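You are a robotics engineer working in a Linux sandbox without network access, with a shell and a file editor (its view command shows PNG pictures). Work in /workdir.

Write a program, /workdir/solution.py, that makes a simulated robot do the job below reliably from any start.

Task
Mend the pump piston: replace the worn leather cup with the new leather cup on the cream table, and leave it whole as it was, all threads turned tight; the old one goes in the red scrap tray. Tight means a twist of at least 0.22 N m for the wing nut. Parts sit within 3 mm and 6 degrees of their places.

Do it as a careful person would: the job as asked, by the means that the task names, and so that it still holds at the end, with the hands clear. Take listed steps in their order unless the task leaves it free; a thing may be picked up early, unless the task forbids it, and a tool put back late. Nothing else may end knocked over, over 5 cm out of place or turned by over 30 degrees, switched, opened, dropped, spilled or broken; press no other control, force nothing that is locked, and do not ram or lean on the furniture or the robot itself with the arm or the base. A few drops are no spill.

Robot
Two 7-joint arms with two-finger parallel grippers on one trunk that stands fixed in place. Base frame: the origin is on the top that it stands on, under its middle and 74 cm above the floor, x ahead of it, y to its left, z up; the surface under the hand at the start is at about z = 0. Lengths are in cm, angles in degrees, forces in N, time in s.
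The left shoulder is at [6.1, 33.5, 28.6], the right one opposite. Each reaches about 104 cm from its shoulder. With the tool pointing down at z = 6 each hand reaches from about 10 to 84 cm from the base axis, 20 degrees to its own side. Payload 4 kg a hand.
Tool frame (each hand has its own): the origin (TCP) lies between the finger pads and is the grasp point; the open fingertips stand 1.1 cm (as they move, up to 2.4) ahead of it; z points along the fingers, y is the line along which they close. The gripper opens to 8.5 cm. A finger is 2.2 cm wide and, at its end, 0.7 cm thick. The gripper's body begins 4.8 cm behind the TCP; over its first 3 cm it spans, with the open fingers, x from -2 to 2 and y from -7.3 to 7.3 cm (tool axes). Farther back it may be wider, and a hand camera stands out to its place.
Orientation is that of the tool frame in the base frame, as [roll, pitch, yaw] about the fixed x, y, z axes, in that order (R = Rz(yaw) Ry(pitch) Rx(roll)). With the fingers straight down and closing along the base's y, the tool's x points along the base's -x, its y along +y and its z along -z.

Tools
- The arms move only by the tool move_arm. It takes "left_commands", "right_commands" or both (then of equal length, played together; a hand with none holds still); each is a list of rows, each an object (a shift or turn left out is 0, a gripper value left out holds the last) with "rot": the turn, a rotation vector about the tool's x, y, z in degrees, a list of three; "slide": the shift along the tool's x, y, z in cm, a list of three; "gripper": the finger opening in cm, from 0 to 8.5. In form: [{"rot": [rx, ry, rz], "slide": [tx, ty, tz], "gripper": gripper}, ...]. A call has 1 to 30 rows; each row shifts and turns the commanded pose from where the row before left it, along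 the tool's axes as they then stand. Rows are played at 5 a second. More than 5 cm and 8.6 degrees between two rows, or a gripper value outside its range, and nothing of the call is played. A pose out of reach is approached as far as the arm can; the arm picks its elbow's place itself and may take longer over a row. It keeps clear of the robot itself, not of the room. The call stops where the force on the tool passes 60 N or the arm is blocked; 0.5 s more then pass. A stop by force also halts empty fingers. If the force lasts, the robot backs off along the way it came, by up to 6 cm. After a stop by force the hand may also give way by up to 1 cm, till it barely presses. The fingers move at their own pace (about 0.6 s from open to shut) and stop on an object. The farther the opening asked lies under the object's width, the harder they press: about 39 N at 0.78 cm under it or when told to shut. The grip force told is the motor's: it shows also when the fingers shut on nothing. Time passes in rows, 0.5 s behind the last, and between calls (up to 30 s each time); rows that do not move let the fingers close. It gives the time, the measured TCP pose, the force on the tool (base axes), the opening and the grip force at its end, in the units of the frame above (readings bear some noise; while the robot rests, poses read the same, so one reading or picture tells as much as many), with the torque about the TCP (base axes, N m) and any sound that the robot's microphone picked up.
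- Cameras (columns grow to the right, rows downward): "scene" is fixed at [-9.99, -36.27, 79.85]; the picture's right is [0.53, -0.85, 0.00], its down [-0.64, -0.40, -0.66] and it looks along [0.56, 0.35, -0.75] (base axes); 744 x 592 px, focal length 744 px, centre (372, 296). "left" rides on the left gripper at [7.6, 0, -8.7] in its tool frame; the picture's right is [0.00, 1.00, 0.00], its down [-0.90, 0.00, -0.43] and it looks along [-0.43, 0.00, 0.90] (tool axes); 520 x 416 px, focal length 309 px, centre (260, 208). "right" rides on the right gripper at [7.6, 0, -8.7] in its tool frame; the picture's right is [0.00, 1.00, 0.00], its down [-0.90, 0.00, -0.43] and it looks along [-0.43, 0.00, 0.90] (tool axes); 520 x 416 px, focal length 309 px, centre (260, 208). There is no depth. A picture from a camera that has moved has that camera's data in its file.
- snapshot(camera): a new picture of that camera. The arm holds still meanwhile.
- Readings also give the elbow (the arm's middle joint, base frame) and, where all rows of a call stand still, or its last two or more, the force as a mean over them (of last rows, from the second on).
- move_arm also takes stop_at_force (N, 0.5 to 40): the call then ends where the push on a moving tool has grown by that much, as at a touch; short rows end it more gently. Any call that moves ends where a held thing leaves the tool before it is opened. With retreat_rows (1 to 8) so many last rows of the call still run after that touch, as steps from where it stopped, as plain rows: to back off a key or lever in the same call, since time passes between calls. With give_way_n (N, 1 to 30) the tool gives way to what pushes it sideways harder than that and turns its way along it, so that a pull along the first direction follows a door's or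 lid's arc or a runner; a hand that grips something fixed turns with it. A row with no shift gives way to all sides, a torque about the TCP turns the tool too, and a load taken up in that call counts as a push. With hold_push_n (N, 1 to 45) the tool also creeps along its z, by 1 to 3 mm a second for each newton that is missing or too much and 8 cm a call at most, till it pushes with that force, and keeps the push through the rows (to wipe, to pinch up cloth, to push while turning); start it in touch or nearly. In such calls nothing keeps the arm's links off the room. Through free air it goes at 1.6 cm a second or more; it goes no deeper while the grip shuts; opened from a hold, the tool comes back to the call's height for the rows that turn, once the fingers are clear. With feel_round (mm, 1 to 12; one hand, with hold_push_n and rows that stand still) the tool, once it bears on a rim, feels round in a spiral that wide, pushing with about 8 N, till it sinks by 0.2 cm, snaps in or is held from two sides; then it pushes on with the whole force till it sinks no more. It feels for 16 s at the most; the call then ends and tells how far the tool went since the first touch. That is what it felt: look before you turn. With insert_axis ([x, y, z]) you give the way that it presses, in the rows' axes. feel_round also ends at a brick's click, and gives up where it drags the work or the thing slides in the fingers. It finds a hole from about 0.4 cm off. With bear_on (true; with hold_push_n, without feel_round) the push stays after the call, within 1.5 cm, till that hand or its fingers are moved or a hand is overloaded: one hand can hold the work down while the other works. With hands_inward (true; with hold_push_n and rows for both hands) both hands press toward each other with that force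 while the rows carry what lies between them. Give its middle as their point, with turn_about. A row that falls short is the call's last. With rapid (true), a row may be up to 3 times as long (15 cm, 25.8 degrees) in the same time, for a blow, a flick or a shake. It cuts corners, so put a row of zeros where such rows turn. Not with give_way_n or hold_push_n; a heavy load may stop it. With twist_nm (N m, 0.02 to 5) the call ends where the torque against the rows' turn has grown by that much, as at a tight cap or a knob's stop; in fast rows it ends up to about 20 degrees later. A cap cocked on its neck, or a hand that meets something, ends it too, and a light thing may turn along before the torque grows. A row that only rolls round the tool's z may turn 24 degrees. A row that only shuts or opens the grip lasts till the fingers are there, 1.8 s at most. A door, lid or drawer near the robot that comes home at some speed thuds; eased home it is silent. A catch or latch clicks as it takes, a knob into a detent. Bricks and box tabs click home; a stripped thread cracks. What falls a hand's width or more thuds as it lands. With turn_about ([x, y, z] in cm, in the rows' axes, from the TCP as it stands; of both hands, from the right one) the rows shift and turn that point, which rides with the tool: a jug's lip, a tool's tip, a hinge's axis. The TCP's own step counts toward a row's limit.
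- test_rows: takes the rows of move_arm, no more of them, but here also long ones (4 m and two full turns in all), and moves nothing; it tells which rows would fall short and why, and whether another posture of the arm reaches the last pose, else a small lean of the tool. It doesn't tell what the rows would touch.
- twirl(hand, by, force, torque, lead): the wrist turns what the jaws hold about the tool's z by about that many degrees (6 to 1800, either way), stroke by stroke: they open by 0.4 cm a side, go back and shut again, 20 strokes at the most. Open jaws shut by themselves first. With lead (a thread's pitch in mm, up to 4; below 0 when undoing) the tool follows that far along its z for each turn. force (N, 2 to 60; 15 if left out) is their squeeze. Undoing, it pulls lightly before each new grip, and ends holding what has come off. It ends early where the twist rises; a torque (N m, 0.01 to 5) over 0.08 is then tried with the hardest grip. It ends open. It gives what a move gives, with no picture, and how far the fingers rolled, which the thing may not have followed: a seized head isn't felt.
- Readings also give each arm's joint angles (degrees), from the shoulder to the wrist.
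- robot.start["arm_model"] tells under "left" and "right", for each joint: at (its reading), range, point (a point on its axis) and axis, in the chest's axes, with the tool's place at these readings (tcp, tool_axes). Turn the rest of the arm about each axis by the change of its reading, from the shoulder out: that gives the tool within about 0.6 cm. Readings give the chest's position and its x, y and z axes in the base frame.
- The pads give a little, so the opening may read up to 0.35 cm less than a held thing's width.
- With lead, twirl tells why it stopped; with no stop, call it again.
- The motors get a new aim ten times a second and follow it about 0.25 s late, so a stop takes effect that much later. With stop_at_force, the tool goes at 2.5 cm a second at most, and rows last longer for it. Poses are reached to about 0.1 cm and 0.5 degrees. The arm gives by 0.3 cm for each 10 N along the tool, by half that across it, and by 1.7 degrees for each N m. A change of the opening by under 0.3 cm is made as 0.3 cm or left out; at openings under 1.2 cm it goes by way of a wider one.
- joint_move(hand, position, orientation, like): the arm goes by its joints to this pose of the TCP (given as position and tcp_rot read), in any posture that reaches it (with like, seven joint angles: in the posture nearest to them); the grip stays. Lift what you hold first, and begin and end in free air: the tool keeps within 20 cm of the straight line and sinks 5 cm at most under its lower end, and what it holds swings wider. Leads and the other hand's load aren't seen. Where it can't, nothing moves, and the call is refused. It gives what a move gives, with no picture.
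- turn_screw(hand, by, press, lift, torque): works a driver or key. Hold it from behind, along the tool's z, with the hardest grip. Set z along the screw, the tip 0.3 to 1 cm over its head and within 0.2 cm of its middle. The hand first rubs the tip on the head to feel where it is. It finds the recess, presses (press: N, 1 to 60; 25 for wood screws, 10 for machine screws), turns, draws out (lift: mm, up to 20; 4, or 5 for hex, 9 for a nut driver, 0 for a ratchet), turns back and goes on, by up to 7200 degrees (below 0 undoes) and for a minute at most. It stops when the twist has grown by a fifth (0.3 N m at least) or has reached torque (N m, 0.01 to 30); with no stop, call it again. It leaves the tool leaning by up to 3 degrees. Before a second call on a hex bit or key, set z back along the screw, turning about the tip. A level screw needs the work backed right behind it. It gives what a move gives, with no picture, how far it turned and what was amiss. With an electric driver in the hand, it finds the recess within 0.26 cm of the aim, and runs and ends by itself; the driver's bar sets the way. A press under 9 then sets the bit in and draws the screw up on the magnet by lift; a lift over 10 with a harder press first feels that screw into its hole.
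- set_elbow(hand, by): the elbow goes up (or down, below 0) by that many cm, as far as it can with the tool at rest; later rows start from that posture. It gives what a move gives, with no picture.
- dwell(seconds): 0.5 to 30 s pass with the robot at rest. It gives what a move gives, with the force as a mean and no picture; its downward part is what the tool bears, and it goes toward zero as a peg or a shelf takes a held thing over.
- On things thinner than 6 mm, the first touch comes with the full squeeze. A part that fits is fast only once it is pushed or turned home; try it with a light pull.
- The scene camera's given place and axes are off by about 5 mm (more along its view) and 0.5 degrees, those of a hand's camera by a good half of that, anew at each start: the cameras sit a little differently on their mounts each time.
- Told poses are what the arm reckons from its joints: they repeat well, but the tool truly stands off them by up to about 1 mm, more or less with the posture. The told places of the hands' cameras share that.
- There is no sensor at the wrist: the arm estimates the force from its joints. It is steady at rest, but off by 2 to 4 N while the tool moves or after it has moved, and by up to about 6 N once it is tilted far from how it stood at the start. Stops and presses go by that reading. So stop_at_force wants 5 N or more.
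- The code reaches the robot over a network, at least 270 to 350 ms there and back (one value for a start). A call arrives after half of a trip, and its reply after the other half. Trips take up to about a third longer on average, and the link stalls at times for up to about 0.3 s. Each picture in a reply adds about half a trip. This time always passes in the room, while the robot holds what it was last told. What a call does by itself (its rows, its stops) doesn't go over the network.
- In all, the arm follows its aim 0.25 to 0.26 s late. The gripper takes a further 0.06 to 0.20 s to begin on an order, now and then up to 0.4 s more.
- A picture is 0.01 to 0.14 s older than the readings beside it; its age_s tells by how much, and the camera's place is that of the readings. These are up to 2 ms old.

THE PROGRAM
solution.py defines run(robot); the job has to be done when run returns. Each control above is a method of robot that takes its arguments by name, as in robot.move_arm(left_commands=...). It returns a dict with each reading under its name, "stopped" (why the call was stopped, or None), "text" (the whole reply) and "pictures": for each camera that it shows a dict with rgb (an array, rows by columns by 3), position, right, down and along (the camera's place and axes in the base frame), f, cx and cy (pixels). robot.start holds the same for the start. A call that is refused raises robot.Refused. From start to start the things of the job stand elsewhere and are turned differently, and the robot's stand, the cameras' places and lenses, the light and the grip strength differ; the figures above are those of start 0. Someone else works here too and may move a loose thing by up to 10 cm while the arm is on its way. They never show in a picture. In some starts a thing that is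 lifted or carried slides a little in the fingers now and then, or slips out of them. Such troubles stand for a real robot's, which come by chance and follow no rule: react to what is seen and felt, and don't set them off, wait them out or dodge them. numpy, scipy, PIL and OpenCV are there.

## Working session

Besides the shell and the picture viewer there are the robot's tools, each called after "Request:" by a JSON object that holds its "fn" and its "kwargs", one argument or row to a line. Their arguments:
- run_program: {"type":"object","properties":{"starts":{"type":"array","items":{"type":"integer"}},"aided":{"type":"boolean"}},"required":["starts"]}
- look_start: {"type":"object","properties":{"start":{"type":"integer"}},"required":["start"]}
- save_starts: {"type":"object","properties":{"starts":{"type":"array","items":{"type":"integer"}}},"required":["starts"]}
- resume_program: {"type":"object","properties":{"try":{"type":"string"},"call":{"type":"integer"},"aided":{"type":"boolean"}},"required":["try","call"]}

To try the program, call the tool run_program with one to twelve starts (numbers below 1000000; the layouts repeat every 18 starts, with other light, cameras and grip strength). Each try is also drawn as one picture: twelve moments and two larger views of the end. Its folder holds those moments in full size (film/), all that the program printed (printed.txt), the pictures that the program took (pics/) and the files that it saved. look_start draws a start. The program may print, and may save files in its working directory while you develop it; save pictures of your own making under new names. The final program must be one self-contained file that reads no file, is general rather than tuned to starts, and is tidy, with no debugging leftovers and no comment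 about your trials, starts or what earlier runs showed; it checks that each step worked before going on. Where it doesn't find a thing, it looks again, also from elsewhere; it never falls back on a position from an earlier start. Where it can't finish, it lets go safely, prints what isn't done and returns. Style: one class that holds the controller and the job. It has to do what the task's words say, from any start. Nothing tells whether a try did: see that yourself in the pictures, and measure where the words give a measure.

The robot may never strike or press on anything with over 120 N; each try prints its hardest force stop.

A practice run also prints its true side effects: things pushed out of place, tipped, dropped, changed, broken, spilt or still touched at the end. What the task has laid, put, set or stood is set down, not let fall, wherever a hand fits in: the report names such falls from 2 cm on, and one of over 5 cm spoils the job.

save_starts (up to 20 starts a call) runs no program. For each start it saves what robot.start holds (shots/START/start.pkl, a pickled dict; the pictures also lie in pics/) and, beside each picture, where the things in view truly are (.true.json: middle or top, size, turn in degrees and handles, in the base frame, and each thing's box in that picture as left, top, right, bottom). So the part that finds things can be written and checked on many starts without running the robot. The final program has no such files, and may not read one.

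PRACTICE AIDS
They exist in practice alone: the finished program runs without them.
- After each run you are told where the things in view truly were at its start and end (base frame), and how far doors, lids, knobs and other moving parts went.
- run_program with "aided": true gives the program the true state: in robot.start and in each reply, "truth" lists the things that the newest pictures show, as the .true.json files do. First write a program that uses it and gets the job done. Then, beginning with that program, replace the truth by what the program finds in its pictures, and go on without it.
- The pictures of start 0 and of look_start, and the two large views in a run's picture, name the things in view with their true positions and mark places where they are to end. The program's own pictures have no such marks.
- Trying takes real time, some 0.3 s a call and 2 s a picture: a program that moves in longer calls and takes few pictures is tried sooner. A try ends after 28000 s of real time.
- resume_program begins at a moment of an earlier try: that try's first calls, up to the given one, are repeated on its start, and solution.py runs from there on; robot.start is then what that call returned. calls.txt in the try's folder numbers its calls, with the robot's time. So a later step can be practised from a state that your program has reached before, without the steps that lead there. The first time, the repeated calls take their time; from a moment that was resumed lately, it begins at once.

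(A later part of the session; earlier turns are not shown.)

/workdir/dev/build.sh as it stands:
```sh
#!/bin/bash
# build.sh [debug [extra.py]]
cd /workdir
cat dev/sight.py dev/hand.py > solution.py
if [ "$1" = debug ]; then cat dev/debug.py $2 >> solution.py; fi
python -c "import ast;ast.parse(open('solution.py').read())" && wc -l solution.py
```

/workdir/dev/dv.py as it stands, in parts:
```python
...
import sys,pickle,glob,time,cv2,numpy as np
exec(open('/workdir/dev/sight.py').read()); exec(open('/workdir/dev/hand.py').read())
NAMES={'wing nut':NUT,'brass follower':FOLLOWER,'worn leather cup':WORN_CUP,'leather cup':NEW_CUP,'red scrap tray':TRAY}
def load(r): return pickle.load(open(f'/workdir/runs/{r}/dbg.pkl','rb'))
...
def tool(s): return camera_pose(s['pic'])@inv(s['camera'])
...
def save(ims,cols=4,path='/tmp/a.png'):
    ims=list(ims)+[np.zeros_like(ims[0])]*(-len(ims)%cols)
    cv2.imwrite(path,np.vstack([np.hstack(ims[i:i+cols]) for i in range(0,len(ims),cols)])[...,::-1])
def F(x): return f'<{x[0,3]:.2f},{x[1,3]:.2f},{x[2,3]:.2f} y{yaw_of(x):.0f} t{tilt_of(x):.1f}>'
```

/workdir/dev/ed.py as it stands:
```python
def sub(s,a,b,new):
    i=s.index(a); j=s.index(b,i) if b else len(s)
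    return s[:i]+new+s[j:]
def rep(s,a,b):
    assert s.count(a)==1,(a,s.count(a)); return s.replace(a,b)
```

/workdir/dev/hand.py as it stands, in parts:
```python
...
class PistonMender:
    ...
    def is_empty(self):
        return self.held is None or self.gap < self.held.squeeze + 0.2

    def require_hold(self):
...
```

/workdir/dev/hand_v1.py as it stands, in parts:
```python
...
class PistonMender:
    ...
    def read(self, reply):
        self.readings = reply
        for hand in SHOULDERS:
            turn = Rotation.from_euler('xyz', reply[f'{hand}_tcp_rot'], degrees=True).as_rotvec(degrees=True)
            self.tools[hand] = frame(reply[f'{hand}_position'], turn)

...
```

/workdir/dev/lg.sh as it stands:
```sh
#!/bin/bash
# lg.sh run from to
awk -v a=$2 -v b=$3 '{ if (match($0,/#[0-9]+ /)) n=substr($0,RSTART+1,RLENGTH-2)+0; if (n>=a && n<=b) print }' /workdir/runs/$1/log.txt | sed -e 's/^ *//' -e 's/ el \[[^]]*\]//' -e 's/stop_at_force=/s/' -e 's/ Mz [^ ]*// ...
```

```bash
cd /workdir && dev/lg.sh 026_start1001 128 134 170 | grep -v identify; echo; dev/lg.sh 026_start1001 221 229 170 | grep -v identify; echo; dev/lg.sh 026_start1005 198 230 170 | grep -v identify; echo; grep -n "T leather" runs/026_start1007/log.txt | head;  dev/lg.sh 026_start1007 172 192 170 | grep -v identify
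```

```text
#128 r4 318.8 [30.76,-18.57,14.96] y-149 l0 F [-0.1,0.5,0.4] g 4.95 0.1 j7 -4.9 s12 
#129 r10 321.7 [30.74,-18.84,11.02] y-149 l0 F [-1.2,0.0,-1.9] g 4.95 0.1 j7 -7.0 s12 
> grip follower <30.68,-18.81,7.20 y-0 t0.0>
#130 r1 323.2 [30.72,-18.82,11.01] y-149 l0 F [-0.7,0.4,-1.2] g 2.31 29.2 j7 -6.9 
#131 r12 326.6 [30.76,-18.83,16.13] y-149 l0 F [-1.3,0.6,-0.7] g 0.0 21.1 j7 -3.0 s15 ['stopped in row 12 (right hand): the held thing left the tool
!! the follower is not between the fingers
> let_go
#132 r1 327.9 [30.74,-18.84,16.1] y-149 l0 F [-1.3,0.5,-0.8] g 1.59 0.0 j7 -3.0 
#133 r2 329.2 [30.73,-18.84,16.56] y-149 l0 F [-1.2,0.0,-1.4] g 1.59 0.1 j7 -2.8 s15 
> set_aside follower
> on_rod follower
#134 r2 330.5 [30.66,-18.83,17.47] y-149 l0 F [-0.9,-0.6,-1.8] g 5.01 0.0 j7 -2.3 
T worn leather cup [30.8,-18.8,7.6] y -45.0 t 0

> grip follower <35.98,-35.06,-0.00 y-0 t0.0>
#222 r1 511.8 [35.99,-35.17,3.72] y180 l0 F [-1.4,-0.8,-0.4] g 2.31 29.2 j7 1.6 
#223 r4 513.5 [35.93,-35.12,6.25] y180 l0 F [-0.8,-0.2,-1.1] g 2.31 28.7 j7 1.8 
T brass follower [36.0,-35.1,3.7] y -75.0 t 0
= fit (<35.86,-35.21,2.41 y-0 t0.8>,0.67) in tool <0.10,-0.11,3.84 y-180 t179.2>
> slide_on
> aim_at_rod 0
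#225 r4 515.8 [35.89,-35.08,16.5] y-180 l0 F [-0.4,0.6,-1.1] g 0.0 23.0 j7 3.2 ['stopped in row 4 (right hand): the held thing left the tool
#226 r3 517.2 [35.9,-35.08,16.48] y-180 l0 F [-1.3,0.7,-1.0] g 0.0 23.4 j7 3.2 
!! the follower is not between the fingers
> let_go
#227 r1 518.8 [35.9,-35.08,16.48] y-180 l0 F [-1.3,0.7,-1.1] g 1.59 0.1 j7 3.2 
#228 r2 520.0 [35.9,-35.08,16.48] y-180 l0 F [-1.2,0.6,-1.0] g 1.59 0.1 j7 3.2 s15 
> refit follower
> pick follower fn
#229 r1 521.5 [35.9,-35.08,16.48] y-180 l0 F [-1.3,0.7,-1.1] g 5.01 0.1 j7 3.2 
> locate follower fn
= choose way<35.97,-34.97,16.41 y150 t180.0> g6.2 w0.0 s0

#198 r12 414.4 [31.06,-4.97,5.76] y-135 l0 F [-0.5,1.1,1.0] g 7.64 0.0 j7 -13.8 s12 
= locate -> <31.09,-5.14,0.00 y-0 t0.0>
= choose way<31.09,-5.14,2.24 y-135 t180.0> g7.6 w0.0 s0
#201 r9 420.4 [31.05,-4.99,2.19] y-135 l0 F [-1.1,0.8,1.4] g 7.64 0.0 j7 -15.0 s8 
> grip new cup <31.09,-5.14,0.00 y-0 t0.0>
#203 r1 425.4 [31.05,-4.98,2.27] y-135 l0 F [-1.0,0.8,2.6] g 4.98 14.4 j7 -15.0 
!! the new cup is not between the fingers
> let_go
#204 r1 426.6 [31.04,-4.99,2.26] y-135 l0 F [-1.1,0.8,1.4] g 6.57 0.0 j7 -15.0 
#205 r30 433.4 [31.08,-4.96,16.44] y-135 l0 F [-0.4,1.1,-1.0] g 6.57 0.0 j7 -9.5 s15 
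> refit new cup
> pick new cup fn
#206 r1 434.6 [31.08,-4.96,16.42] y-135 l0 F [-0.5,1.0,-1.0] g 7.64 0.0 j7 -9.5 
> locate new cup fn
= choose way<30.99,-5.04,2.24 y-105 t180.0> g7.6 w0.0 s0
#208 r5 437.0 [30.97,-5.1,16.45] y-105 l0 F [-1.5,1.6,0.6] g 7.64 0.1 j7 16.5 
T leather cup [31.1,-5.0,0.8] y 60.0 t 0
= choose way<31.04,-5.08,2.24 y-105 t180.0> g7.6 w0.0 s0
#211 r12 445.6 [30.93,-4.97,5.73] y-105 l0 F [-0.5,1.1,0.8] g 7.64 0.2 j7 10.4 s12 
= locate -> <31.02,-5.12,0.00 y-0 t0.0>
= choose way<31.02,-5.12,2.24 y-105 t180.0> g7.6 w0.0 s0
#214 r9 452.2 [30.97,-5.02,2.19] y-105 l0 F [-0.8,1.8,0.9] g 7.64 0.0 j7 8.8 s8 
> grip new cup <31.02,-5.12,0.00 y-0 t0.0>
#216 r1 457.9 [30.99,-4.99,2.24] y-105 l0 F [-0.6,1.7,3.2] g 5.05 9.4 j7 8.9 
#217 r4 459.5 [31.03,-4.97,4.73] y-105 l0 F [-0.6,0.5,-2.1] g 5.05 8.6 j7 10.2 
T leather cup [31.0,-5.0,3.3] y 60.0 t 0
= fit (<31.02,-4.97,2.70 y-1 t0.0>,0.56) in tool <0.17,-0.08,2.05 y-103 t179.5>
> slide_on
> aim_at_rod 0
#219 r4 462.2 [30.96,-4.94,16.48] y-105 l0 F [-2.1,-0.2,-0.8] g 5.05 8.0 j7 17.2 
#220 r6 464.7 [44.91,-1.78,16.53] y-140 l0 F [-1.4,1.8,-0.1] g 5.02 8.8 j7 -3.7 
#221 r4 466.6 [44.89,-1.79,14.27] y-141 l0 F [-1.5,0.5,-0.8] g 5.02 8.1 j7 -4.2 s12 
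T leather cup [45.0,-1.7,15.1] y 24.0 t 3
= fit (<44.75,-2.06,12.33 y-38 t0.7>,0.22) in tool <-0.19,-0.01,1.99 y-103 t179.3>
!! the new cup cannot be made out between the fingers
> let_go
#223 r6 469.9 [44.95,-1.75,16.53] y-141 l0 F [-0.6,0.1,-1.9] g 5.02 9.0 j7 -3.7 s15 
> lay [30.0,-5.0,0.0]
= choose way<29.88,-5.13,2.05 y-165 t179.5> g6.6 w0.0 s0
#225 r5 472.1 [29.83,-5.17,16.51] y-165 l0 F [0.2,1.3,-0.7] g 5.02 8.0 j7 -35.7 
#226 r12 477.4 [29.86,-5.15,6.09] y-164 l0 F [-1.3,0.3,1.3] g 5.02 9.3 j7 -36.8 s12 
T leather cup [30.0,-5.1,6.8] y 1.0 t 3
= fit (<29.64,-5.39,4.09 y-61 t0.0>,0.26) in tool <-0.19,0.00,1.99 y-103 t179.2>
> set_down <30.00,-5.00,0.00 y-60 t0.0>
#228 r8 480.9 [29.93,-4.89,2.72] y-165 l1 F [-0.4,1.3,0.6] g 5.02 8.7 j7 -37.6 s10 
#229 r10 483.3 [29.94,-5.05,2.12] y-165 l0 F [-0.7,1.3,0.4] g 5.02 9.2 j7 -37.8 s6 ['stopped in row 8 touch
#230 r1 484.7 [29.95,-5.04,2.12] y-165 l0 F [-0.5,1.4,-0.1] g 6.65 0.1 j7 -37.8 

14:    T leather cup [16.4, -14.8, 0.8] y -32.0 t 0
378:     T leather cup [38.0, -12.9, 0.8] y 13.0 t 0
413:    T leather cup [38.1, -12.9, 3.2] y 13.0 t 0
424:      T leather cup [30.5, -25.9, 13.0] y -59.0 t 0
438:    T leather cup [30.8, -25.8, 7.6] y -59.0 t 0
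#172 r5 402.8 [19.09,-9.8,16.5] y-120 l20 F [-2.8,-0.5,-0.2] g 7.64 0.0 j7 -6.7 
= choose way<16.62,-14.29,2.49 y-120 t160.0> g7.6 w-2.0 s0
#175 r13 411.4 [17.42,-13.27,5.79] y-120 l20 F [-1.5,-0.4,0.4] g 7.64 0.1 j7 -11.0 s12 
= locate -> <16.38,-14.78,0.00 y-0 t0.0>
= choose way<16.66,-14.30,2.49 y-120 t160.0> g7.6 w-2.0 s0
#178 r9 417.4 [16.85,-14.18,2.38] y-120 l20 F [-3.9,1.3,0.5] g 7.64 0.0 j7 -13.3 s8 
> grip new cup <16.38,-14.78,0.00 y-0 t0.0>
#180 r1 423.0 [16.82,-14.12,2.5] y-120 l20 F [-2.7,0.6,4.2] g 5.2 14.8 j7 -13.4 
#181 r4 424.6 [17.06,-13.68,4.8] y-120 l20 F [-2.0,-0.5,-1.8] g 5.2 14.3 j7 -12.2 
> lay [38.0,-13.0,0.0]
= choose way<37.78,-12.24,2.50 y-75 t160.0> g6.8 w0.0 s0
#183 r4 426.6 [17.11,-13.68,16.57] y-120 l20 F [-2.0,-0.8,-1.1] g 5.2 14.2 j7 -6.6 
#184 r7 428.8 [36.49,-14.71,16.39] y-75 l20 F [-3.0,-1.9,-0.6] g 5.2 13.9 j7 39.1 
#185 r2 430.0 [37.76,-12.28,16.51] y-75 l20 F [-1.4,-1.7,-0.5] g 5.2 14.8 j7 38.8 
#186 r12 434.9 [37.84,-12.26,6.55] y-75 l20 F [-1.4,-1.3,1.3] g 5.2 14.1 j7 29.2 s12 
= fit (<37.99,-13.13,3.98 y43 t0.8>,0.62) in tool <0.11,-0.02,2.74 y-119 t160.8>
> set_down <38.00,-13.00,0.00 y45 t0.0>
#188 r8 438.4 [37.84,-12.19,3.25] y-75 l19 F [-1.9,-0.8,2.4] g 5.2 14.8 j7 26.8 s10 
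#189 r10 441.2 [37.81,-12.15,2.5] y-75 l19 F [-2.4,-0.7,-0.3] g 5.2 14.5 j7 26.0 s6 ['stopped in row 10 touch
#190 r1 442.6 [37.82,-12.15,2.5] y-75 l19 F [-2.2,-0.7,-0.8] g 6.8 0.0 j7 26.0 
#191 r4 444.3 [37.84,-12.14,11.05] y-75 l19 F [-2.2,-0.4,-2.3] g 6.8 0.2 j7 34.0 
T leather cup [38.0,-12.9,0.8] y 13.0 t 0
> pick new cup fn
```

```bash
cd /workdir && cat > /tmp/t3.py <<'EOF'
exec(open('/workdir/dev/dv.py').read())
d=load('026_start1005')
ss=[s for s in d['shots'] if 214<s['n']<250 and s['cam']=='right'][:8]
print([(s['n'],s['gap'],F(tool(s)),s['truth']['leather cup']['centre'],s['truth']['leather cup']['tilt']) for s in ss])
save([cv2.resize(s['pic']['rgb'],(400,320)) for s in ss])
EOF
python /tmp/t3.py; dev/lg.sh 026_start1005 230 262 170 | grep -v identify | head -50; for r in runs/02[146]_start*; do echo -n "$(basename $r): "; grep -A1 -E "> grip (new|worn)" $r/log.txt | grep -o " g [0-9.]* [0-9.]*" | tr '\n' ' '; grep -A1 -E "> grip (foll)" $r/log.txt | grep -o " g [0-9.]* [0-9.]*" | head -1; done
```

```text
[(215, 7.64, '<31.01,-5.16,2.20 y-105 t180.0>', [31.1, -5.0, 0.8], 0), (218, 5.05, '<31.06,-5.16,4.75 y-105 t180.0>', [31.0, -5.0, 3.3], 0), (222, 5.02, '<44.90,-1.95,14.32 y-141 t179.9>', [45.0, -1.7, 15.1], 3), (227, 5.02, '<29.84,-5.34,6.08 y-164 t180.0>', [30.0, -5.1, 6.8], 3), (232, 6.65, '<29.92,-5.22,10.94 y-165 t179.6>', [30.2, -5.1, 0.8], 0), (238, 7.64, '<30.18,-5.37,16.47 y-165 t179.6>', [30.2, -5.1, 0.8], 0), (241, 7.64, '<30.18,-5.17,5.73 y-165 t180.0>', [30.2, -5.1, 0.8], 0), (244, 7.64, '<30.12,-5.21,2.26 y-165 t180.0>', [30.2, -5.1, 0.8], 0)]
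#230 r1 484.7 [29.95,-5.04,2.12] y-165 l0 F [-0.5,1.4,-0.1] g 6.65 0.1 j7 -37.8 
#231 r4 486.3 [29.95,-5.04,10.97] y-165 l0 F [-0.6,0.3,-0.7] g 6.65 0.0 j7 -36.6 
T leather cup [30.2,-5.1,0.8] y 0.0 t 0
#233 r1 490.1 [29.94,-5.05,10.94] y-165 l0 F [-0.5,0.4,-0.8] g 8.25 0.0 j7 -36.6 
#234 r13 493.5 [29.97,-4.99,16.54] y-165 l0 F [-2.1,2.7,-1.8] g 8.25 0.0 j7 -35.9 s15 
> refit new cup
> pick new cup fn
#235 r1 494.7 [29.96,-5.0,16.51] y-165 l0 F [-2.1,2.7,-1.8] g 7.64 0.0 j7 -35.9 
> locate new cup fn
= choose way<30.18,-5.20,2.24 y-165 t180.0> g7.6 w0.0 s0
#237 r2 496.4 [30.22,-5.19,16.49] y-165 l0 F [-1.7,1.7,-0.6] g 7.64 0.0 j7 -35.4 
= choose way<30.17,-5.19,2.24 y-165 t180.0> g7.6 w0.0 s0
#240 r12 504.6 [30.21,-4.99,5.71] y-165 l0 F [-0.9,0.8,0.7] g 7.64 0.1 j7 -37.9 s12 
= locate -> <30.13,-5.20,0.00 y-0 t0.0>
= choose way<30.13,-5.20,2.24 y-165 t180.0> g7.6 w0.0 s0
#243 r8 510.1 [30.15,-4.99,2.25] y-165 l0 F [-1.0,1.2,-0.3] g 7.64 0.1 j7 -37.9 s8 
> grip new cup <30.13,-5.20,0.00 y-0 t0.0>
#245 r1 514.9 [30.18,-4.99,2.29] y-165 l0 F [-0.9,0.2,2.5] g 5.05 9.0 j7 -38.0 
#246 r4 516.5 [30.15,-4.98,4.74] y-165 l0 F [-1.5,1.0,-1.3] g 5.02 10.9 j7 -37.7 
T leather cup [30.2,-5.0,3.2] y 0.0 t 0
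= fit (<30.26,-5.08,2.62 y-2 t0.3>,0.63) in tool <0.19,-0.07,2.09 y-164 t179.2>
> slide_on
> aim_at_rod 0
#248 r4 519.1 [30.11,-5.02,16.5] y-165 l0 F [-0.1,-0.1,-0.5] g 5.02 10.8 j7 -36.2 
#249 r5 521.0 [44.93,-1.83,16.52] y-141 l1 F [-0.7,1.3,-0.2] g 5.02 10.9 j7 -3.8 
#250 r4 522.8 [44.81,-1.86,14.38] y-140 l1 F [-0.8,0.3,1.2] g 5.02 10.7 j7 -3.8 s12 
T leather cup [44.8,-1.8,12.9] y 25.0 t 0
= fit (<44.94,-1.81,12.33 y23 t0.1>,0.59) in tool <0.20,-0.07,2.08 y-164 t179.1>
#252 r4 525.4 [44.84,-1.66,13.19] y-140 l1 F [-1.2,0.6,0.4] g 5.02 10.8 j7 -4.2 s12 
#253 r2 526.6 [44.98,-1.8,13.22] y-140 l1 F [-0.8,-0.3,-0.8] g 5.02 11.0 j7 -3.3 s12 
#254 r2 527.9 [44.86,-1.81,13.12] y-140 l1 F [-2.1,1.2,-1.1] g 5.02 11.4 j7 -4.1 s12 
= aim_at_rod -> <44.97,-1.64,11.10 y25 t0.0>
#255 r30 529.6 [44.9,-1.75,12.9] y-140 l1 F [0.0,0.6,0.0] g 5.02 10.5 j7 -4.1 s6 ['stopped in row 5 touch
#256 r5 536.9 [44.96,-1.55,9.1] y-140 l1 F [-0.7,1.6,2.1] g 5.02 10.8 j7 -4.6 hold_push_n=6 feel_round=5 ['the right tool went since the first touch: [0.06,0.19,-3.83]','
#257 r5 545.6 [44.93,-1.6,9.02] y-141 l0 F [-0.8,1.2,0.9] g 5.36 27.0 j7 -5.2 hold_push_n=6 feel_round=5 ['the right tool went since the first touch: [-0.03,-0.04,-0.08]'
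#258 r1 546.9 [44.92,-1.61,9.01] y-141 l0 F [-0.9,0.8,-0.1] g 6.95 0.0 j7 -5.2 
> on_rod new cup
#259 r4 548.5 [45.06,-1.61,17.54] y-141 l0 F [-0.4,0.8,-1.3] g 7.68 0.0 j7 -4.0 
T leather cup [45.0,-1.5,7.6] y 24.0 t 0
= fit (<44.97,-1.64,6.92 y-0 t0.0>,0.64) in tool 
= on_rod -> <44.97,-1.64,6.92 y-0 t0.0>
> refit follower
> pick follower fn
#261 r1 550.5 [45.04,-1.64,17.46] y-141 l0 F [-0.4,0.8,-1.3] g 5.09 0.2 j7 -4.0 
> locate follower fn
= choose way<30.02,6.95,3.77 y-120 t180.0> g6.2 w0.0 s0
021_start12:  g 5.4 23.7  g 5.16 12.6  g 2.32 40.2
021_start13:  g 5.54 27.5  g 5.15 14.5  g 2.41 27.9
021_start14:  g 5.13 11.0  g 5.17 11.3  g 2.35 44.0
021_start17:  g 5.19 12.1  g 5.19 12.9  g 5.19 12.2  g 2.41 23.6
024_start15:  g 5.49 19.8  g 5.12 6.4  g 2.37 34.9
024_start16:  g 5.07 9.4  g 5.14 13.6  g 2.33 33.3
024_start18:  g 5.08 9.0  g 5.14 12.1  g 2.31 34.0
024_start19:  g 5.49 20.4  g 5.15 11.6  g 2.35 25.5
024_start30:  g 5.13 7.6  g 5.16 7.7  g 5.16 8.9  g 2.32 27.7
024_start35:  g 5.25 9.0  g 5.28 11.1  g 5.28 10.2  g 2.39 27.6
024_start41:  g 5.16 11.3  g 5.16 11.7  g 2.4 33.9
024_start47:  g 5.15 6.8  g 5.12 7.3  g 2.32 21.9
024_start60:  g 5.16 8.8  g 5.24 11.1  g 2.36 28.7
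024_start64:  g 5.21 11.1  g 5.21 12.3  g 2.39 42.0
024_start79:  g 5.13 11.7  g 5.17 11.4  g 2.36 41.5
024_start99:  g 5.12 10.7  g 5.17 11.5  g 2.36 40.7
026_start1001:  g 5.13 8.0  g 5.16 8.2  g 2.31 29.2
026_start1002:  g 5.13 9.4  g 5.17 8.9  g 2.31 22.6
026_start1003:  g 5.28 8.7  g 5.24 9.9  g 5.24 10.1  g 2.4 25.2
026_start1004:  g 5.16 8.3  g 5.2 10.3  g 2.36 24.7
026_start1005:  g 5.47 34.8  g 4.98 14.4  g 5.05 9.4  g 5.05 9.0  g 2.36 45.1
026_start1006:  g 5.12 8.4  g 5.21 12.0  g 2.31 22.7
026_start1007:  g 5.16 15.5  g 5.2 14.8  g 5.12 11.7  g 2.4 32.4
026_start1008:  g 5.07 9.3  g 5.17 11.8  g 2.31 23.7
026_start1009:  g 5.16 11.8  g 5.16 11.2  g 2.36 45.4
026_start1010:  g 5.13 11.3  g 5.19 13.6  g 2.37 44.4
026_start1011:  g 5.13 11.4  g 5.13 9.5  g 2.35 43.7
026_start1012:  g 5.2 12.0  g 5.2 12.2  g 2.4 42.2
```

View /tmp/a.png

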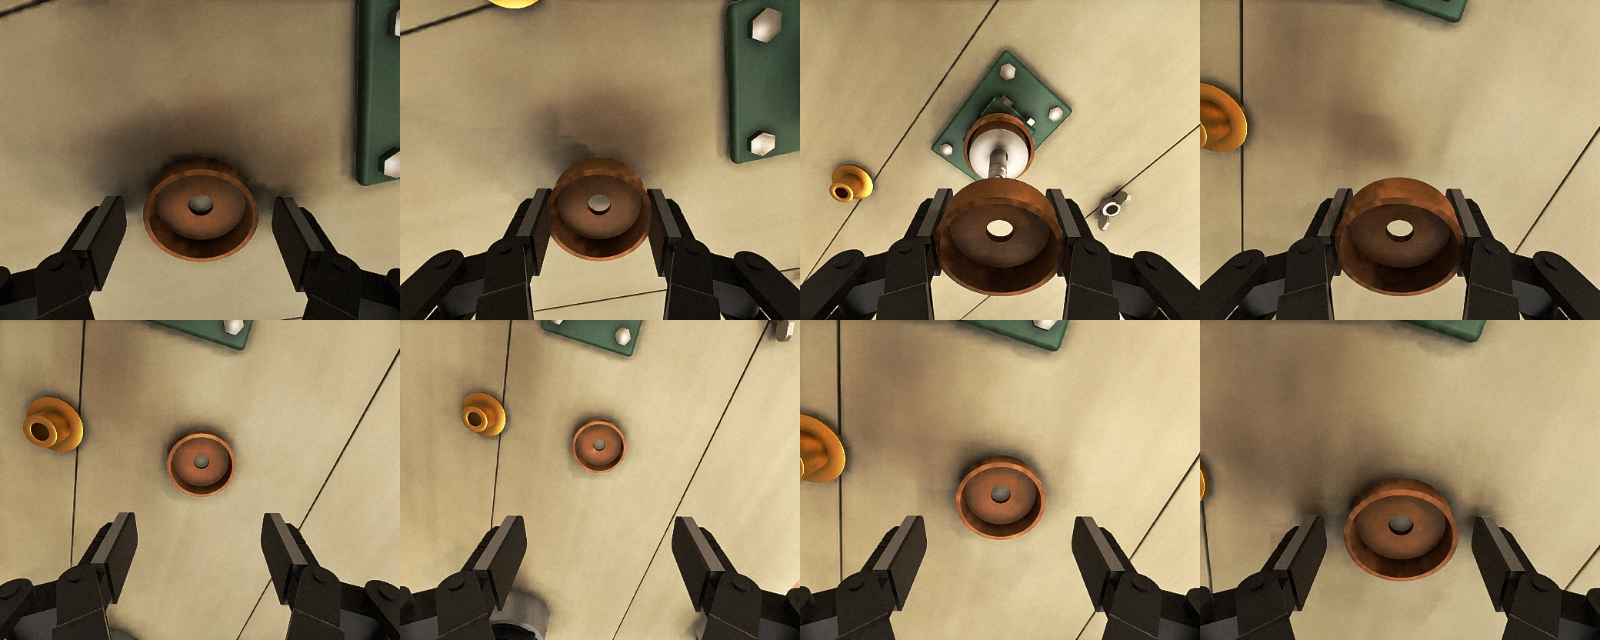

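```bash
cd /workdir && cat runs/02[1-6]_start*/log.txt | grep -o " g [0-9.]* [0-9.]*" | awk '$2>4.6 && $2<5.7 {k=sprintf("%.1f",$2); n[k]++; if($3>2){h[k]++; if(!(k in mn)||$3<mn[k])mn[k]=$3} else if($3>mx[k])mx[k]=$3} END{for(k in n) print k,n[k],"held",h[k],"min",mn[k],"maxempty",mx[k]}' | sort; grep -h -B1 "!! the \(worn\|new\) cup is not" runs/0*/log.txt | grep -o " g [0-9.]* [0-9.]*" | tr '\n' ' '; dev/lg.sh 024_start30 158 165 170 | grep -v identify
```

```text
5.0 328 held 33 min 7.9 maxempty 0.2
5.1 313 held 301 min 6.1 maxempty 0.2
5.2 310 held 310 min 6.3 maxempty 
5.3 23 held 23 min 8.1 maxempty 
5.4 21 held 19 min 17.4 maxempty 0.1
5.5 63 held 63 min 19.4 maxempty 
5.6 14 held 8 min 23.9 maxempty 0.2
 g 4.96 15.3  g 4.98 14.4 #159 r5 377.0 [49.63,-37.46,16.57] y-167 l0 F [-0.6,0.8,-1.0] g 5.08 7.5 j7 11.8 
#160 r11 382.0 [49.46,-37.52,6.49] y-167 l0 F [-0.9,1.1,-0.9] g 5.08 7.1 j7 9.2 s12 
T worn leather cup [49.3,-37.5,5.4] y -62.0 t 2
= fit (<49.29,-37.63,4.73 y-17 t0.7>,0.54) in tool <-0.02,0.06,1.77 y-150 t179.3>
> set_down <49.68,-37.46,0.40 y-15 t0.0>
#162 r9 385.8 [49.86,-37.37,2.92] y-167 l1 F [-0.3,-0.2,-1.7] g 5.08 7.3 j7 8.2 s10 
#163 r11 388.1 [49.84,-37.4,2.49] y-167 l0 F [-1.0,0.4,0.0] g 4.96 15.3 j7 8.1 s6 ['stopped in row 7 touch
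!! the worn cup is not between the fingers
> let_go
#164 r1 389.8 [49.84,-37.4,2.49] y-167 l0 F [-0.6,0.5,-1.5] g 6.61 0.1 j7 8.1 
#165 r30 396.6 [50.03,-37.25,16.38] y-167 l0 F [1.4,-0.5,-1.7] g 6.61 0.1 j7 11.7 s15 
> scrap
> pick worn cup fn
```

```bash
cd /workdir && cat > /tmp/e.py <<'EOF'
exec(open('/workdir/dev/ed.py').read())
s=open('/workdir/dev/hand.py').read()
s=rep(s,'''        return self.held is None or self.gap < self.held.squeeze + 0.2
''','''        """Empty fingers either meet or get to the opening asked and press on nothing."""
        return self.held is None or self.gap < 0.3 or self.readings['right_gripper_force'] < 2.5
''')
open('/workdir/dev/hand.py','w').write(s)
EOF
python /tmp/e.py; cat runs/02[1-6]_start*/log.txt | grep -o " g [0-9.]* [0-9.]*" | awk '$2>0.3 && $2<4.4 {k=sprintf("%.1f",$2); n[k]++; if($3>2.5){h[k]++; if(!(k in mn)||$3<mn[k])mn[k]=$3}} END{for(k in n) if(h[k]) print k,n[k],"held",h[k],"min",mn[k]}' | sort | tr '\n' ';'; dev/build.sh debug
```

```text
1.4 7 held 7 min 36.5;1.5 1 held 1 min 36.8;1.9 432 held 432 min 21.0;2.0 476 held 448 min 21.2;2.1 1702 held 1702 min 21.2;2.2 12 held 12 min 22.9;2.3 263 held 263 min 21.5;2.4 228 held 228 min 23.1;2.5 6 held 6 min 40.4;2.6 5 held 5 min 40.1;2.7 4 held 4 min 40.4;2.8 1 held 1 min 40.7;4.2 9 held 9 min 36.4;1229 solution.py
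```

Request:
{"fn": "run_program", "kwargs": {
  "starts": [2017,2018,2019,2020,2021,2022,2023,2024,2025,2026,2027,2028],
  "aided": false
}}

```text
start 2017: the program ran to its end; ended at 803 s after 357 calls; force stops 0; side effects: none; picture: runs/027_start2017/film.png
truly, at the start (base frame, cm): leather cup middle [45.0, -1.5, 5.0], turned 0.0 degrees; piston spacer middle [45.0, -1.5, 5.7], turned 0.0 degrees; leather cup middle [38.5, 9.1, 0.8], turned -85.0 degrees; brass follower middle [45.0, -1.5, 8.4], turned 0.0 degrees; wing nut middle [45.0, -1.5, 10.6], turned 0.0 degrees; worn leather cup middle [45.0, -1.5, 7.6], turned 0.0 degrees; pump scrap top [72.0, 3.5, 0.4], turned 0.0 degrees; leaflet middle [36.6, 32.4, 13.3], turned -12.0 degrees
truly, at the end (base frame, cm): leather cup middle [45.0, -1.5, 5.0], turned -1.0 degrees; piston spacer middle [45.0, -1.5, 5.7], turned -1.0 degrees; leather cup middle [45.0, -1.5, 7.6], turned -125.0 degrees; brass follower middle [45.0, -1.5, 8.4], turned -6.0 degrees; wing nut middle [45.0, -1.5, 10.6], turned 119.0 degrees; worn leather cup middle [71.4, 3.3, 1.2], turned 10.0 degrees; pump scrap top [72.0, 3.5, 0.4], turned 0.0 degrees; red scrap tray middle [72.0, 3.5, 1.2], turned 0.0 degrees
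The piston is mended and the worn cup lies in the tray.

start 2018: the program ran to its end; ended at 688 s after 304 calls; force stops 0; side effects: none; picture: runs/027_start2018/film.png
truly, at the start (base frame, cm): leather cup middle [40.0, -6.5, 5.0], turned 0.0 degrees; piston spacer middle [40.0, -6.5, 5.7], turned 0.0 degrees; leather cup middle [47.1, 1.5, 0.8], turned 131.0 degrees; brass follower middle [40.0, -6.5, 8.4], turned 0.0 degrees; wing nut middle [40.0, -6.5, 10.6], turned 0.0 degrees; worn leather cup middle [40.0, -6.5, 7.6], turned 0.0 degrees; pump scrap top [67.0, -1.5, 0.4], turned 0.0 degrees; leaflet middle [51.5, 21.4, 13.3], turned -10.0 degrees; red scrap tray middle [67.0, -1.5, 1.2], turned 0.0 degrees
truly, at the end (base frame, cm): leather cup middle [40.0, -6.5, 5.0], turned -1.0 degrees; piston spacer middle [40.0, -6.5, 5.7], turned -1.0 degrees; leather cup middle [40.0, -6.5, 7.6], turned 80.0 degrees; brass follower middle [40.0, -6.5, 8.4], turned -8.0 degrees; wing nut middle [40.0, -6.5, 10.6], turned -55.0 degrees; worn leather cup middle [66.8, -1.2, 1.2], turned 28.0 degrees; pump scrap top [67.0, -1.5, 0.4], turned 0.0 degrees; red scrap tray middle [67.0, -1.5, 1.2], turned 0.0 degrees; leaflet middle [51.5, 21.4, 13.3], turned -10.0 degrees
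The piston is mended and the worn cup lies in the tray.

start 2019: the program ran to its end; ended at 741 s after 326 calls; force stops 0; side effects: none; picture: runs/027_start2019/film.png
truly, at the start (base frame, cm): leather cup middle [45.0, -1.5, 5.0], turned 0.0 degrees; piston spacer middle [45.0, -1.5, 5.7], turned 0.0 degrees; leather cup middle [34.4, 6.4, 0.8], turned -170.0 degrees; brass follower middle [45.0, -1.5, 8.4], turned 0.0 degrees; wing nut middle [45.0, -1.5, 10.6], turned 0.0 degrees; worn leather cup middle [45.0, -1.5, 7.6], turned 0.0 degrees; pump scrap top [72.0, 3.5, 0.4], turned 0.0 degrees; leaflet middle [50.2, 28.5, 13.3], turned 3.0 degrees; red scrap tray middle [72.0, 3.5, 1.2], turned 0.0 degrees
truly, at the end (base frame, cm): leather cup middle [45.0, -1.5, 5.0], turned -2.0 degrees; piston spacer middle [45.0, -1.5, 5.7], turned -2.0 degrees; leather cup middle [45.0, -1.5, 7.6], turned -127.0 degrees; brass follower middle [45.0, -1.5, 8.4], turned 7.0 degrees; wing nut middle [45.0, -1.5, 10.6], turned 133.0 degrees; worn leather cup middle [72.4, 3.3, 1.2], turned 13.0 degrees; pump scrap top [72.0, 3.5, 0.4], turned 0.0 degrees; red scrap tray middle [72.0, 3.5, 1.2], turned 0.0 degrees; leaflet middle [50.2, 28.5, 13.3], turned 3.0 degrees
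The piston is mended and the worn cup lies in the tray.

start 2020: the program ran to its end; ended at 775 s after 357 calls; force stops 0; side effects: none; picture: runs/027_start2020/film.png
truly, at the start (base frame, cm): leather cup middle [45.0, -6.5, 5.0], turned 0.0 degrees; piston spacer middle [45.0, -6.5, 5.7], turned 0.0 degrees; leather cup middle [32.7, -14.6, 0.8], turned -31.0 degrees; brass follower middle [45.0, -6.5, 8.4], turned 0.0 degrees; wing nut middle [45.0, -6.5, 10.6], turned 0.0 degrees; worn leather cup middle [45.0, -6.5, 7.6], turned 0.0 degrees; pump scrap top [72.0, -1.5, 0.4], turned 0.0 degrees; leaflet middle [40.0, 21.9, 13.3], turned -18.0 degrees
truly, at the end (base frame, cm): leather cup middle [45.0, -6.5, 5.0], turned 0.0 degrees; piston spacer middle [45.0, -6.5, 5.7], turned 0.0 degrees; leather cup middle [45.0, -6.5, 7.6], turned -26.0 degrees; brass follower middle [45.0, -6.5, 8.4], turned 4.0 degrees; wing nut middle [45.0, -6.5, 10.6], turned 117.0 degrees; worn leather cup middle [72.0, -1.6, 1.2], turned 30.0 degrees; pump scrap top [72.0, -1.5, 0.4], turned 0.0 degrees; red scrap tray middle [72.0, -1.5, 1.2], turned 0.0 degrees; leaflet middle [40.0, 21.9, 13.3], turned -18.0 degrees
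The piston is mended and the worn cup lies in the tray.

start 2021: the program ran to its end; ended at 3103 s after 1457 calls; force stops 0; side effects: none; picture: runs/027_start2021/film.png
truly, at the start (base frame, cm): leather cup middle [28.5, 5.0, 5.0], turned -90.0 degrees; piston spacer middle [28.5, 5.0, 5.7], turned -90.0 degrees; leather cup middle [36.0, 17.5, 0.8], turned -65.0 degrees; brass follower middle [28.5, 5.0, 8.4], turned -90.0 degrees; wing nut middle [28.5, 5.0, 10.6], turned -90.0 degrees; worn leather cup middle [28.5, 5.0, 7.6], turned -90.0 degrees; pump scrap top [33.5, -22.0, 0.4], turned -90.0 degrees; red scrap tray middle [33.5, -22.0, 1.2], turned -90.0 degrees; leaflet middle [58.8, 15.1, 13.3], turned -78.0 degrees
truly, at the end (base frame, cm): leather cup middle [28.5, 5.0, 5.0], turned -90.0 degrees; piston spacer middle [28.5, 5.0, 5.7], turned -90.0 degrees; leather cup middle [28.5, 5.0, 7.6], turned -66.0 degrees; brass follower middle [28.5, 5.0, 8.4], turned -90.0 degrees; wing nut middle [28.5, 5.0, 10.6], turned -49.0 degrees; worn leather cup middle [33.9, -22.0, 1.2], turned 95.0 degrees; pump scrap top [34.0, -21.8, 0.4], turned -89.0 degrees; red scrap tray middle [34.0, -21.8, 1.2], turned -89.0 degrees
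Setback: the wing nut is not between the fingers.
Setback: the wing nut is not between the fingers.
Setback: the wing nut cannot be made out.
Setback: the wing nut is not between the fingers.
Setback: the wing nut has not caught the thread.
Setback: the wing nut is not between the fingers.
Setback: the wing nut is not between the fingers.
Setback: something is in the way of the hand.
The piston is mended and the worn cup lies in the tray.

start 2022: the program ran to its end; ended at 740 s after 319 calls; force stops 0; side effects: none; picture: runs/027_start2022/film.png
truly, at the start (base frame, cm): leather cup middle [40.0, -6.5, 5.0], turned 0.0 degrees; piston spacer middle [40.0, -6.5, 5.7], turned 0.0 degrees; leather cup middle [38.8, 4.5, 0.8], turned 57.0 degrees; brass follower middle [40.0, -6.5, 8.4], turned 0.0 degrees; wing nut middle [40.0, -6.5, 10.6], turned 0.0 degrees; worn leather cup middle [40.0, -6.5, 7.6], turned 0.0 degrees; pump scrap top [67.0, -1.5, 0.4], turned 0.0 degrees; leaflet middle [41.4, 24.7, 13.3], turned 4.0 degrees; red scrap tray middle [67.0, -1.5, 1.2], turned 0.0 degrees
truly, at the end (base frame, cm): leather cup middle [40.0, -6.5, 5.0], turned 0.0 degrees; piston spacer middle [40.0, -6.5, 5.7], turned 0.0 degrees; leather cup middle [40.0, -6.5, 7.6], turned 34.0 degrees; brass follower middle [40.0, -6.6, 8.4], turned -7.0 degrees; wing nut middle [40.0, -6.5, 10.6], turned -52.0 degrees; worn leather cup middle [67.0, -1.3, 1.2], turned 29.0 degrees; pump scrap top [67.0, -1.5, 0.4], turned 0.0 degrees; red scrap tray middle [67.0, -1.5, 1.2], turned 0.0 degrees; leaflet middle [41.4, 24.7, 13.3], turned 4.0 degrees
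The piston is mended and the worn cup lies in the tray.

start 2023: the program ran to its end; ended at 732 s after 315 calls; force stops 0; side effects: none; picture: runs/027_start2023/film.png
truly, at the start (base frame, cm): leather cup middle [40.0, -6.5, 5.0], turned 0.0 degrees; piston spacer middle [40.0, -6.5, 5.7], turned 0.0 degrees; leather cup middle [37.7, 6.5, 0.8], turned 162.0 degrees; brass follower middle [40.0, -6.5, 8.4], turned 0.0 degrees; wing nut middle [40.0, -6.5, 10.6], turned 0.0 degrees; worn leather cup middle [40.0, -6.5, 7.6], turned 0.0 degrees; pump scrap top [67.0, -1.5, 0.4], turned 0.0 degrees; leaflet middle [40.4, 25.4, 13.3], turned -8.0 degrees; red scrap tray middle [67.0, -1.5, 1.2], turned 0.0 degrees
truly, at the end (base frame, cm): leather cup middle [40.0, -6.5, 5.0], turned -1.0 degrees; piston spacer middle [40.0, -6.5, 5.7], turned -1.0 degrees; leather cup middle [40.0, -6.5, 7.6], turned -98.0 degrees; brass follower middle [40.0, -6.5, 8.4], turned -8.0 degrees; wing nut middle [40.0, -6.5, 10.6], turned -44.0 degrees; worn leather cup middle [66.8, -1.1, 1.2], turned 28.0 degrees; pump scrap top [67.0, -1.5, 0.4], turned 0.0 degrees; red scrap tray middle [67.0, -1.5, 1.2], turned 0.0 degrees; leaflet middle [40.4, 25.4, 13.3], turned -8.0 degrees
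The piston is mended and the worn cup lies in the tray.

start 2024: the program ran to its end; ended at 762 s after 351 calls; force stops 0; side effects: none; picture: runs/027_start2024/film.png
truly, at the start (base frame, cm): leather cup middle [45.0, -1.5, 5.0], turned 0.0 degrees; piston spacer middle [45.0, -1.5, 5.7], turned 0.0 degrees; leather cup middle [45.0, -13.8, 0.8], turned 161.0 degrees; brass follower middle [45.0, -1.5, 8.4], turned 0.0 degrees; wing nut middle [45.0, -1.5, 10.6], turned 0.0 degrees; worn leather cup middle [45.0, -1.5, 7.6], turned 0.0 degrees; pump scrap top [72.0, 3.5, 0.4], turned 0.0 degrees; leaflet middle [44.0, 28.4, 13.3], turned -2.0 degrees; red scrap tray middle [72.0, 3.5, 1.2], turned 0.0 degrees
truly, at the end (base frame, cm): leather cup middle [45.0, -1.5, 5.0], turned 0.0 degrees; piston spacer middle [45.0, -1.5, 5.7], turned 0.0 degrees; leather cup middle [45.0, -1.5, 7.6], turned 154.0 degrees; brass follower middle [45.0, -1.5, 8.4], turned -6.0 degrees; wing nut middle [45.0, -1.5, 10.6], turned 139.0 degrees; worn leather cup middle [71.9, 3.2, 1.2], turned 14.0 degrees; pump scrap top [72.0, 3.5, 0.4], turned 0.0 degrees; red scrap tray middle [72.0, 3.5, 1.2], turned 0.0 degrees; leaflet middle [44.0, 28.4, 13.3], turned -2.0 degrees
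The piston is mended and the worn cup lies in the tray.

start 2025: the program ran to its end; ended at 732 s after 313 calls; force stops 0; side effects: none; picture: runs/027_start2025/film.png
truly, at the start (base frame, cm): leather cup middle [40.0, -6.5, 5.0], turned 0.0 degrees; piston spacer middle [40.0, -6.5, 5.7], turned 0.0 degrees; leather cup middle [32.7, 2.0, 0.8], turned 82.0 degrees; brass follower middle [40.0, -6.5, 8.4], turned 0.0 degrees; wing nut middle [40.0, -6.5, 10.6], turned 0.0 degrees; worn leather cup middle [40.0, -6.5, 7.6], turned 0.0 degrees; pump scrap top [67.0, -1.5, 0.4], turned 0.0 degrees; leaflet middle [46.2, 26.4, 13.3], turned 9.0 degrees; red scrap tray middle [67.0, -1.5, 1.2], turned 0.0 degrees
truly, at the end (base frame, cm): leather cup middle [40.0, -6.5, 5.0], turned 0.0 degrees; piston spacer middle [40.0, -6.5, 5.7], turned 0.0 degrees; leather cup middle [40.0, -6.5, 7.6], turned 29.0 degrees; brass follower middle [40.0, -6.5, 8.4], turned -8.0 degrees; wing nut middle [40.0, -6.5, 10.6], turned -35.0 degrees; worn leather cup middle [67.0, -1.2, 1.2], turned 29.0 degrees; pump scrap top [67.0, -1.5, 0.4], turned 0.0 degrees; red scrap tray middle [67.0, -1.5, 1.2], turned 0.0 degrees; leaflet middle [46.2, 26.4, 13.3], turned 9.0 degrees
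The piston is mended and the worn cup lies in the tray.

start 2026: the program ran to its end; ended at 731 s after 313 calls; force stops 0; side effects: none; picture: runs/027_start2026/film.png
truly, at the start (base frame, cm): leather cup middle [28.5, 5.0, 5.0], turned -90.0 degrees; piston spacer middle [28.5, 5.0, 5.7], turned -90.0 degrees; leather cup middle [24.9, 23.0, 0.8], turned -142.0 degrees; brass follower middle [28.5, 5.0, 8.4], turned -90.0 degrees; wing nut middle [28.5, 5.0, 10.6], turned -90.0 degrees; worn leather cup middle [28.5, 5.0, 7.6], turned -90.0 degrees; pump scrap top [33.5, -22.0, 0.4], turned -90.0 degrees; leaflet middle [58.8, 12.8, 13.3], turned -99.0 degrees; red scrap tray middle [33.5, -22.0, 1.2], turned -90.0 degrees
truly, at the end (base frame, cm): leather cup middle [28.5, 5.0, 5.0], turned -90.0 degrees; piston spacer middle [28.5, 5.0, 5.7], turned -90.0 degrees; leather cup middle [28.5, 4.9, 7.6], turned -157.0 degrees; brass follower middle [28.5, 5.0, 8.4], turned -90.0 degrees; wing nut middle [28.5, 5.0, 10.6], turned -32.0 degrees; worn leather cup middle [33.8, -22.2, 1.2], turned -120.0 degrees; pump scrap top [33.5, -22.0, 0.4], turned -90.0 degrees; red scrap tray middle [33.5, -22.0, 1.2], turned -90.0 degrees
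The piston is mended and the worn cup lies in the tray.

start 2027: the program ran to its end; ended at 809 s after 357 calls; force stops 0; side effects: none; picture: runs/027_start2027/film.png
truly, at the start (base frame, cm): leather cup middle [30.8, -18.7, 5.0], turned -45.0 degrees; piston spacer middle [30.8, -18.7, 5.7], turned -45.0 degrees; leather cup middle [40.1, -12.5, 0.8], turned 165.0 degrees; brass follower middle [30.8, -18.7, 8.4], turned -45.0 degrees; wing nut middle [30.8, -18.7, 10.6], turned -45.0 degrees; worn leather cup middle [30.8, -18.7, 7.6], turned -45.0 degrees; pump scrap top [53.4, -34.3, 0.4], turned -45.0 degrees; leaflet middle [51.9, 11.0, 13.3], turned -55.0 degrees; red scrap tray middle [53.4, -34.3, 1.2], turned -45.0 degrees
truly, at the end (base frame, cm): leather cup middle [30.8, -18.7, 5.0], turned -45.0 degrees; piston spacer middle [30.8, -18.7, 5.7], turned -45.0 degrees; leather cup middle [30.8, -18.7, 7.6], turned -134.0 degrees; brass follower middle [30.7, -18.7, 8.4], turned -44.0 degrees; wing nut middle [30.8, -18.7, 10.6], turned -49.0 degrees; worn leather cup middle [53.8, -34.2, 1.2], turned -59.0 degrees; pump scrap top [53.4, -34.3, 0.4], turned -45.0 degrees; red scrap tray middle [53.4, -34.3, 1.2], turned -45.0 degrees
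Setback: the wing nut has not caught the thread.
The piston is mended and the worn cup lies in the tray.

start 2028: the program ran to its end; ended at 742 s after 312 calls; force stops 0; side effects: none; picture: runs/027_start2028/film.png
truly, at the start (base frame, cm): leather cup middle [27.2, -22.3, 5.0], turned -45.0 degrees; piston spacer middle [27.2, -22.3, 5.7], turned -45.0 degrees; leather cup middle [12.8, 4.9, 0.8], turned -99.0 degrees; brass follower middle [27.2, -22.3, 8.4], turned -45.0 degrees; wing nut middle [27.2, -22.3, 10.6], turned -45.0 degrees; worn leather cup middle [27.2, -22.3, 7.6], turned -45.0 degrees; pump scrap top [49.9, -37.8, 0.4], turned -45.0 degrees; leaflet middle [51.6, -9.5, 13.3], turned -36.0 degrees; red scrap tray middle [49.9, -37.8, 1.2], turned -45.0 degrees
truly, at the end (base frame, cm): leather cup middle [27.2, -22.2, 5.0], turned -46.0 degrees; piston spacer middle [27.2, -22.2, 5.7], turned -46.0 degrees; leather cup middle [27.2, -22.3, 7.6], turned -145.0 degrees; brass follower middle [27.2, -22.3, 8.4], turned -47.0 degrees; wing nut middle [27.2, -22.3, 10.6], turned -58.0 degrees; worn leather cup middle [49.7, -37.5, 1.2], turned -62.0 degrees; pump scrap top [49.9, -37.8, 0.4], turned -45.0 degrees; red scrap tray middle [49.9, -37.8, 1.2], turned -45.0 degrees; leaflet middle [51.6, -9.5, 13.3], turned -36.0 degrees
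The piston is mended and the worn cup lies in the tray.
```

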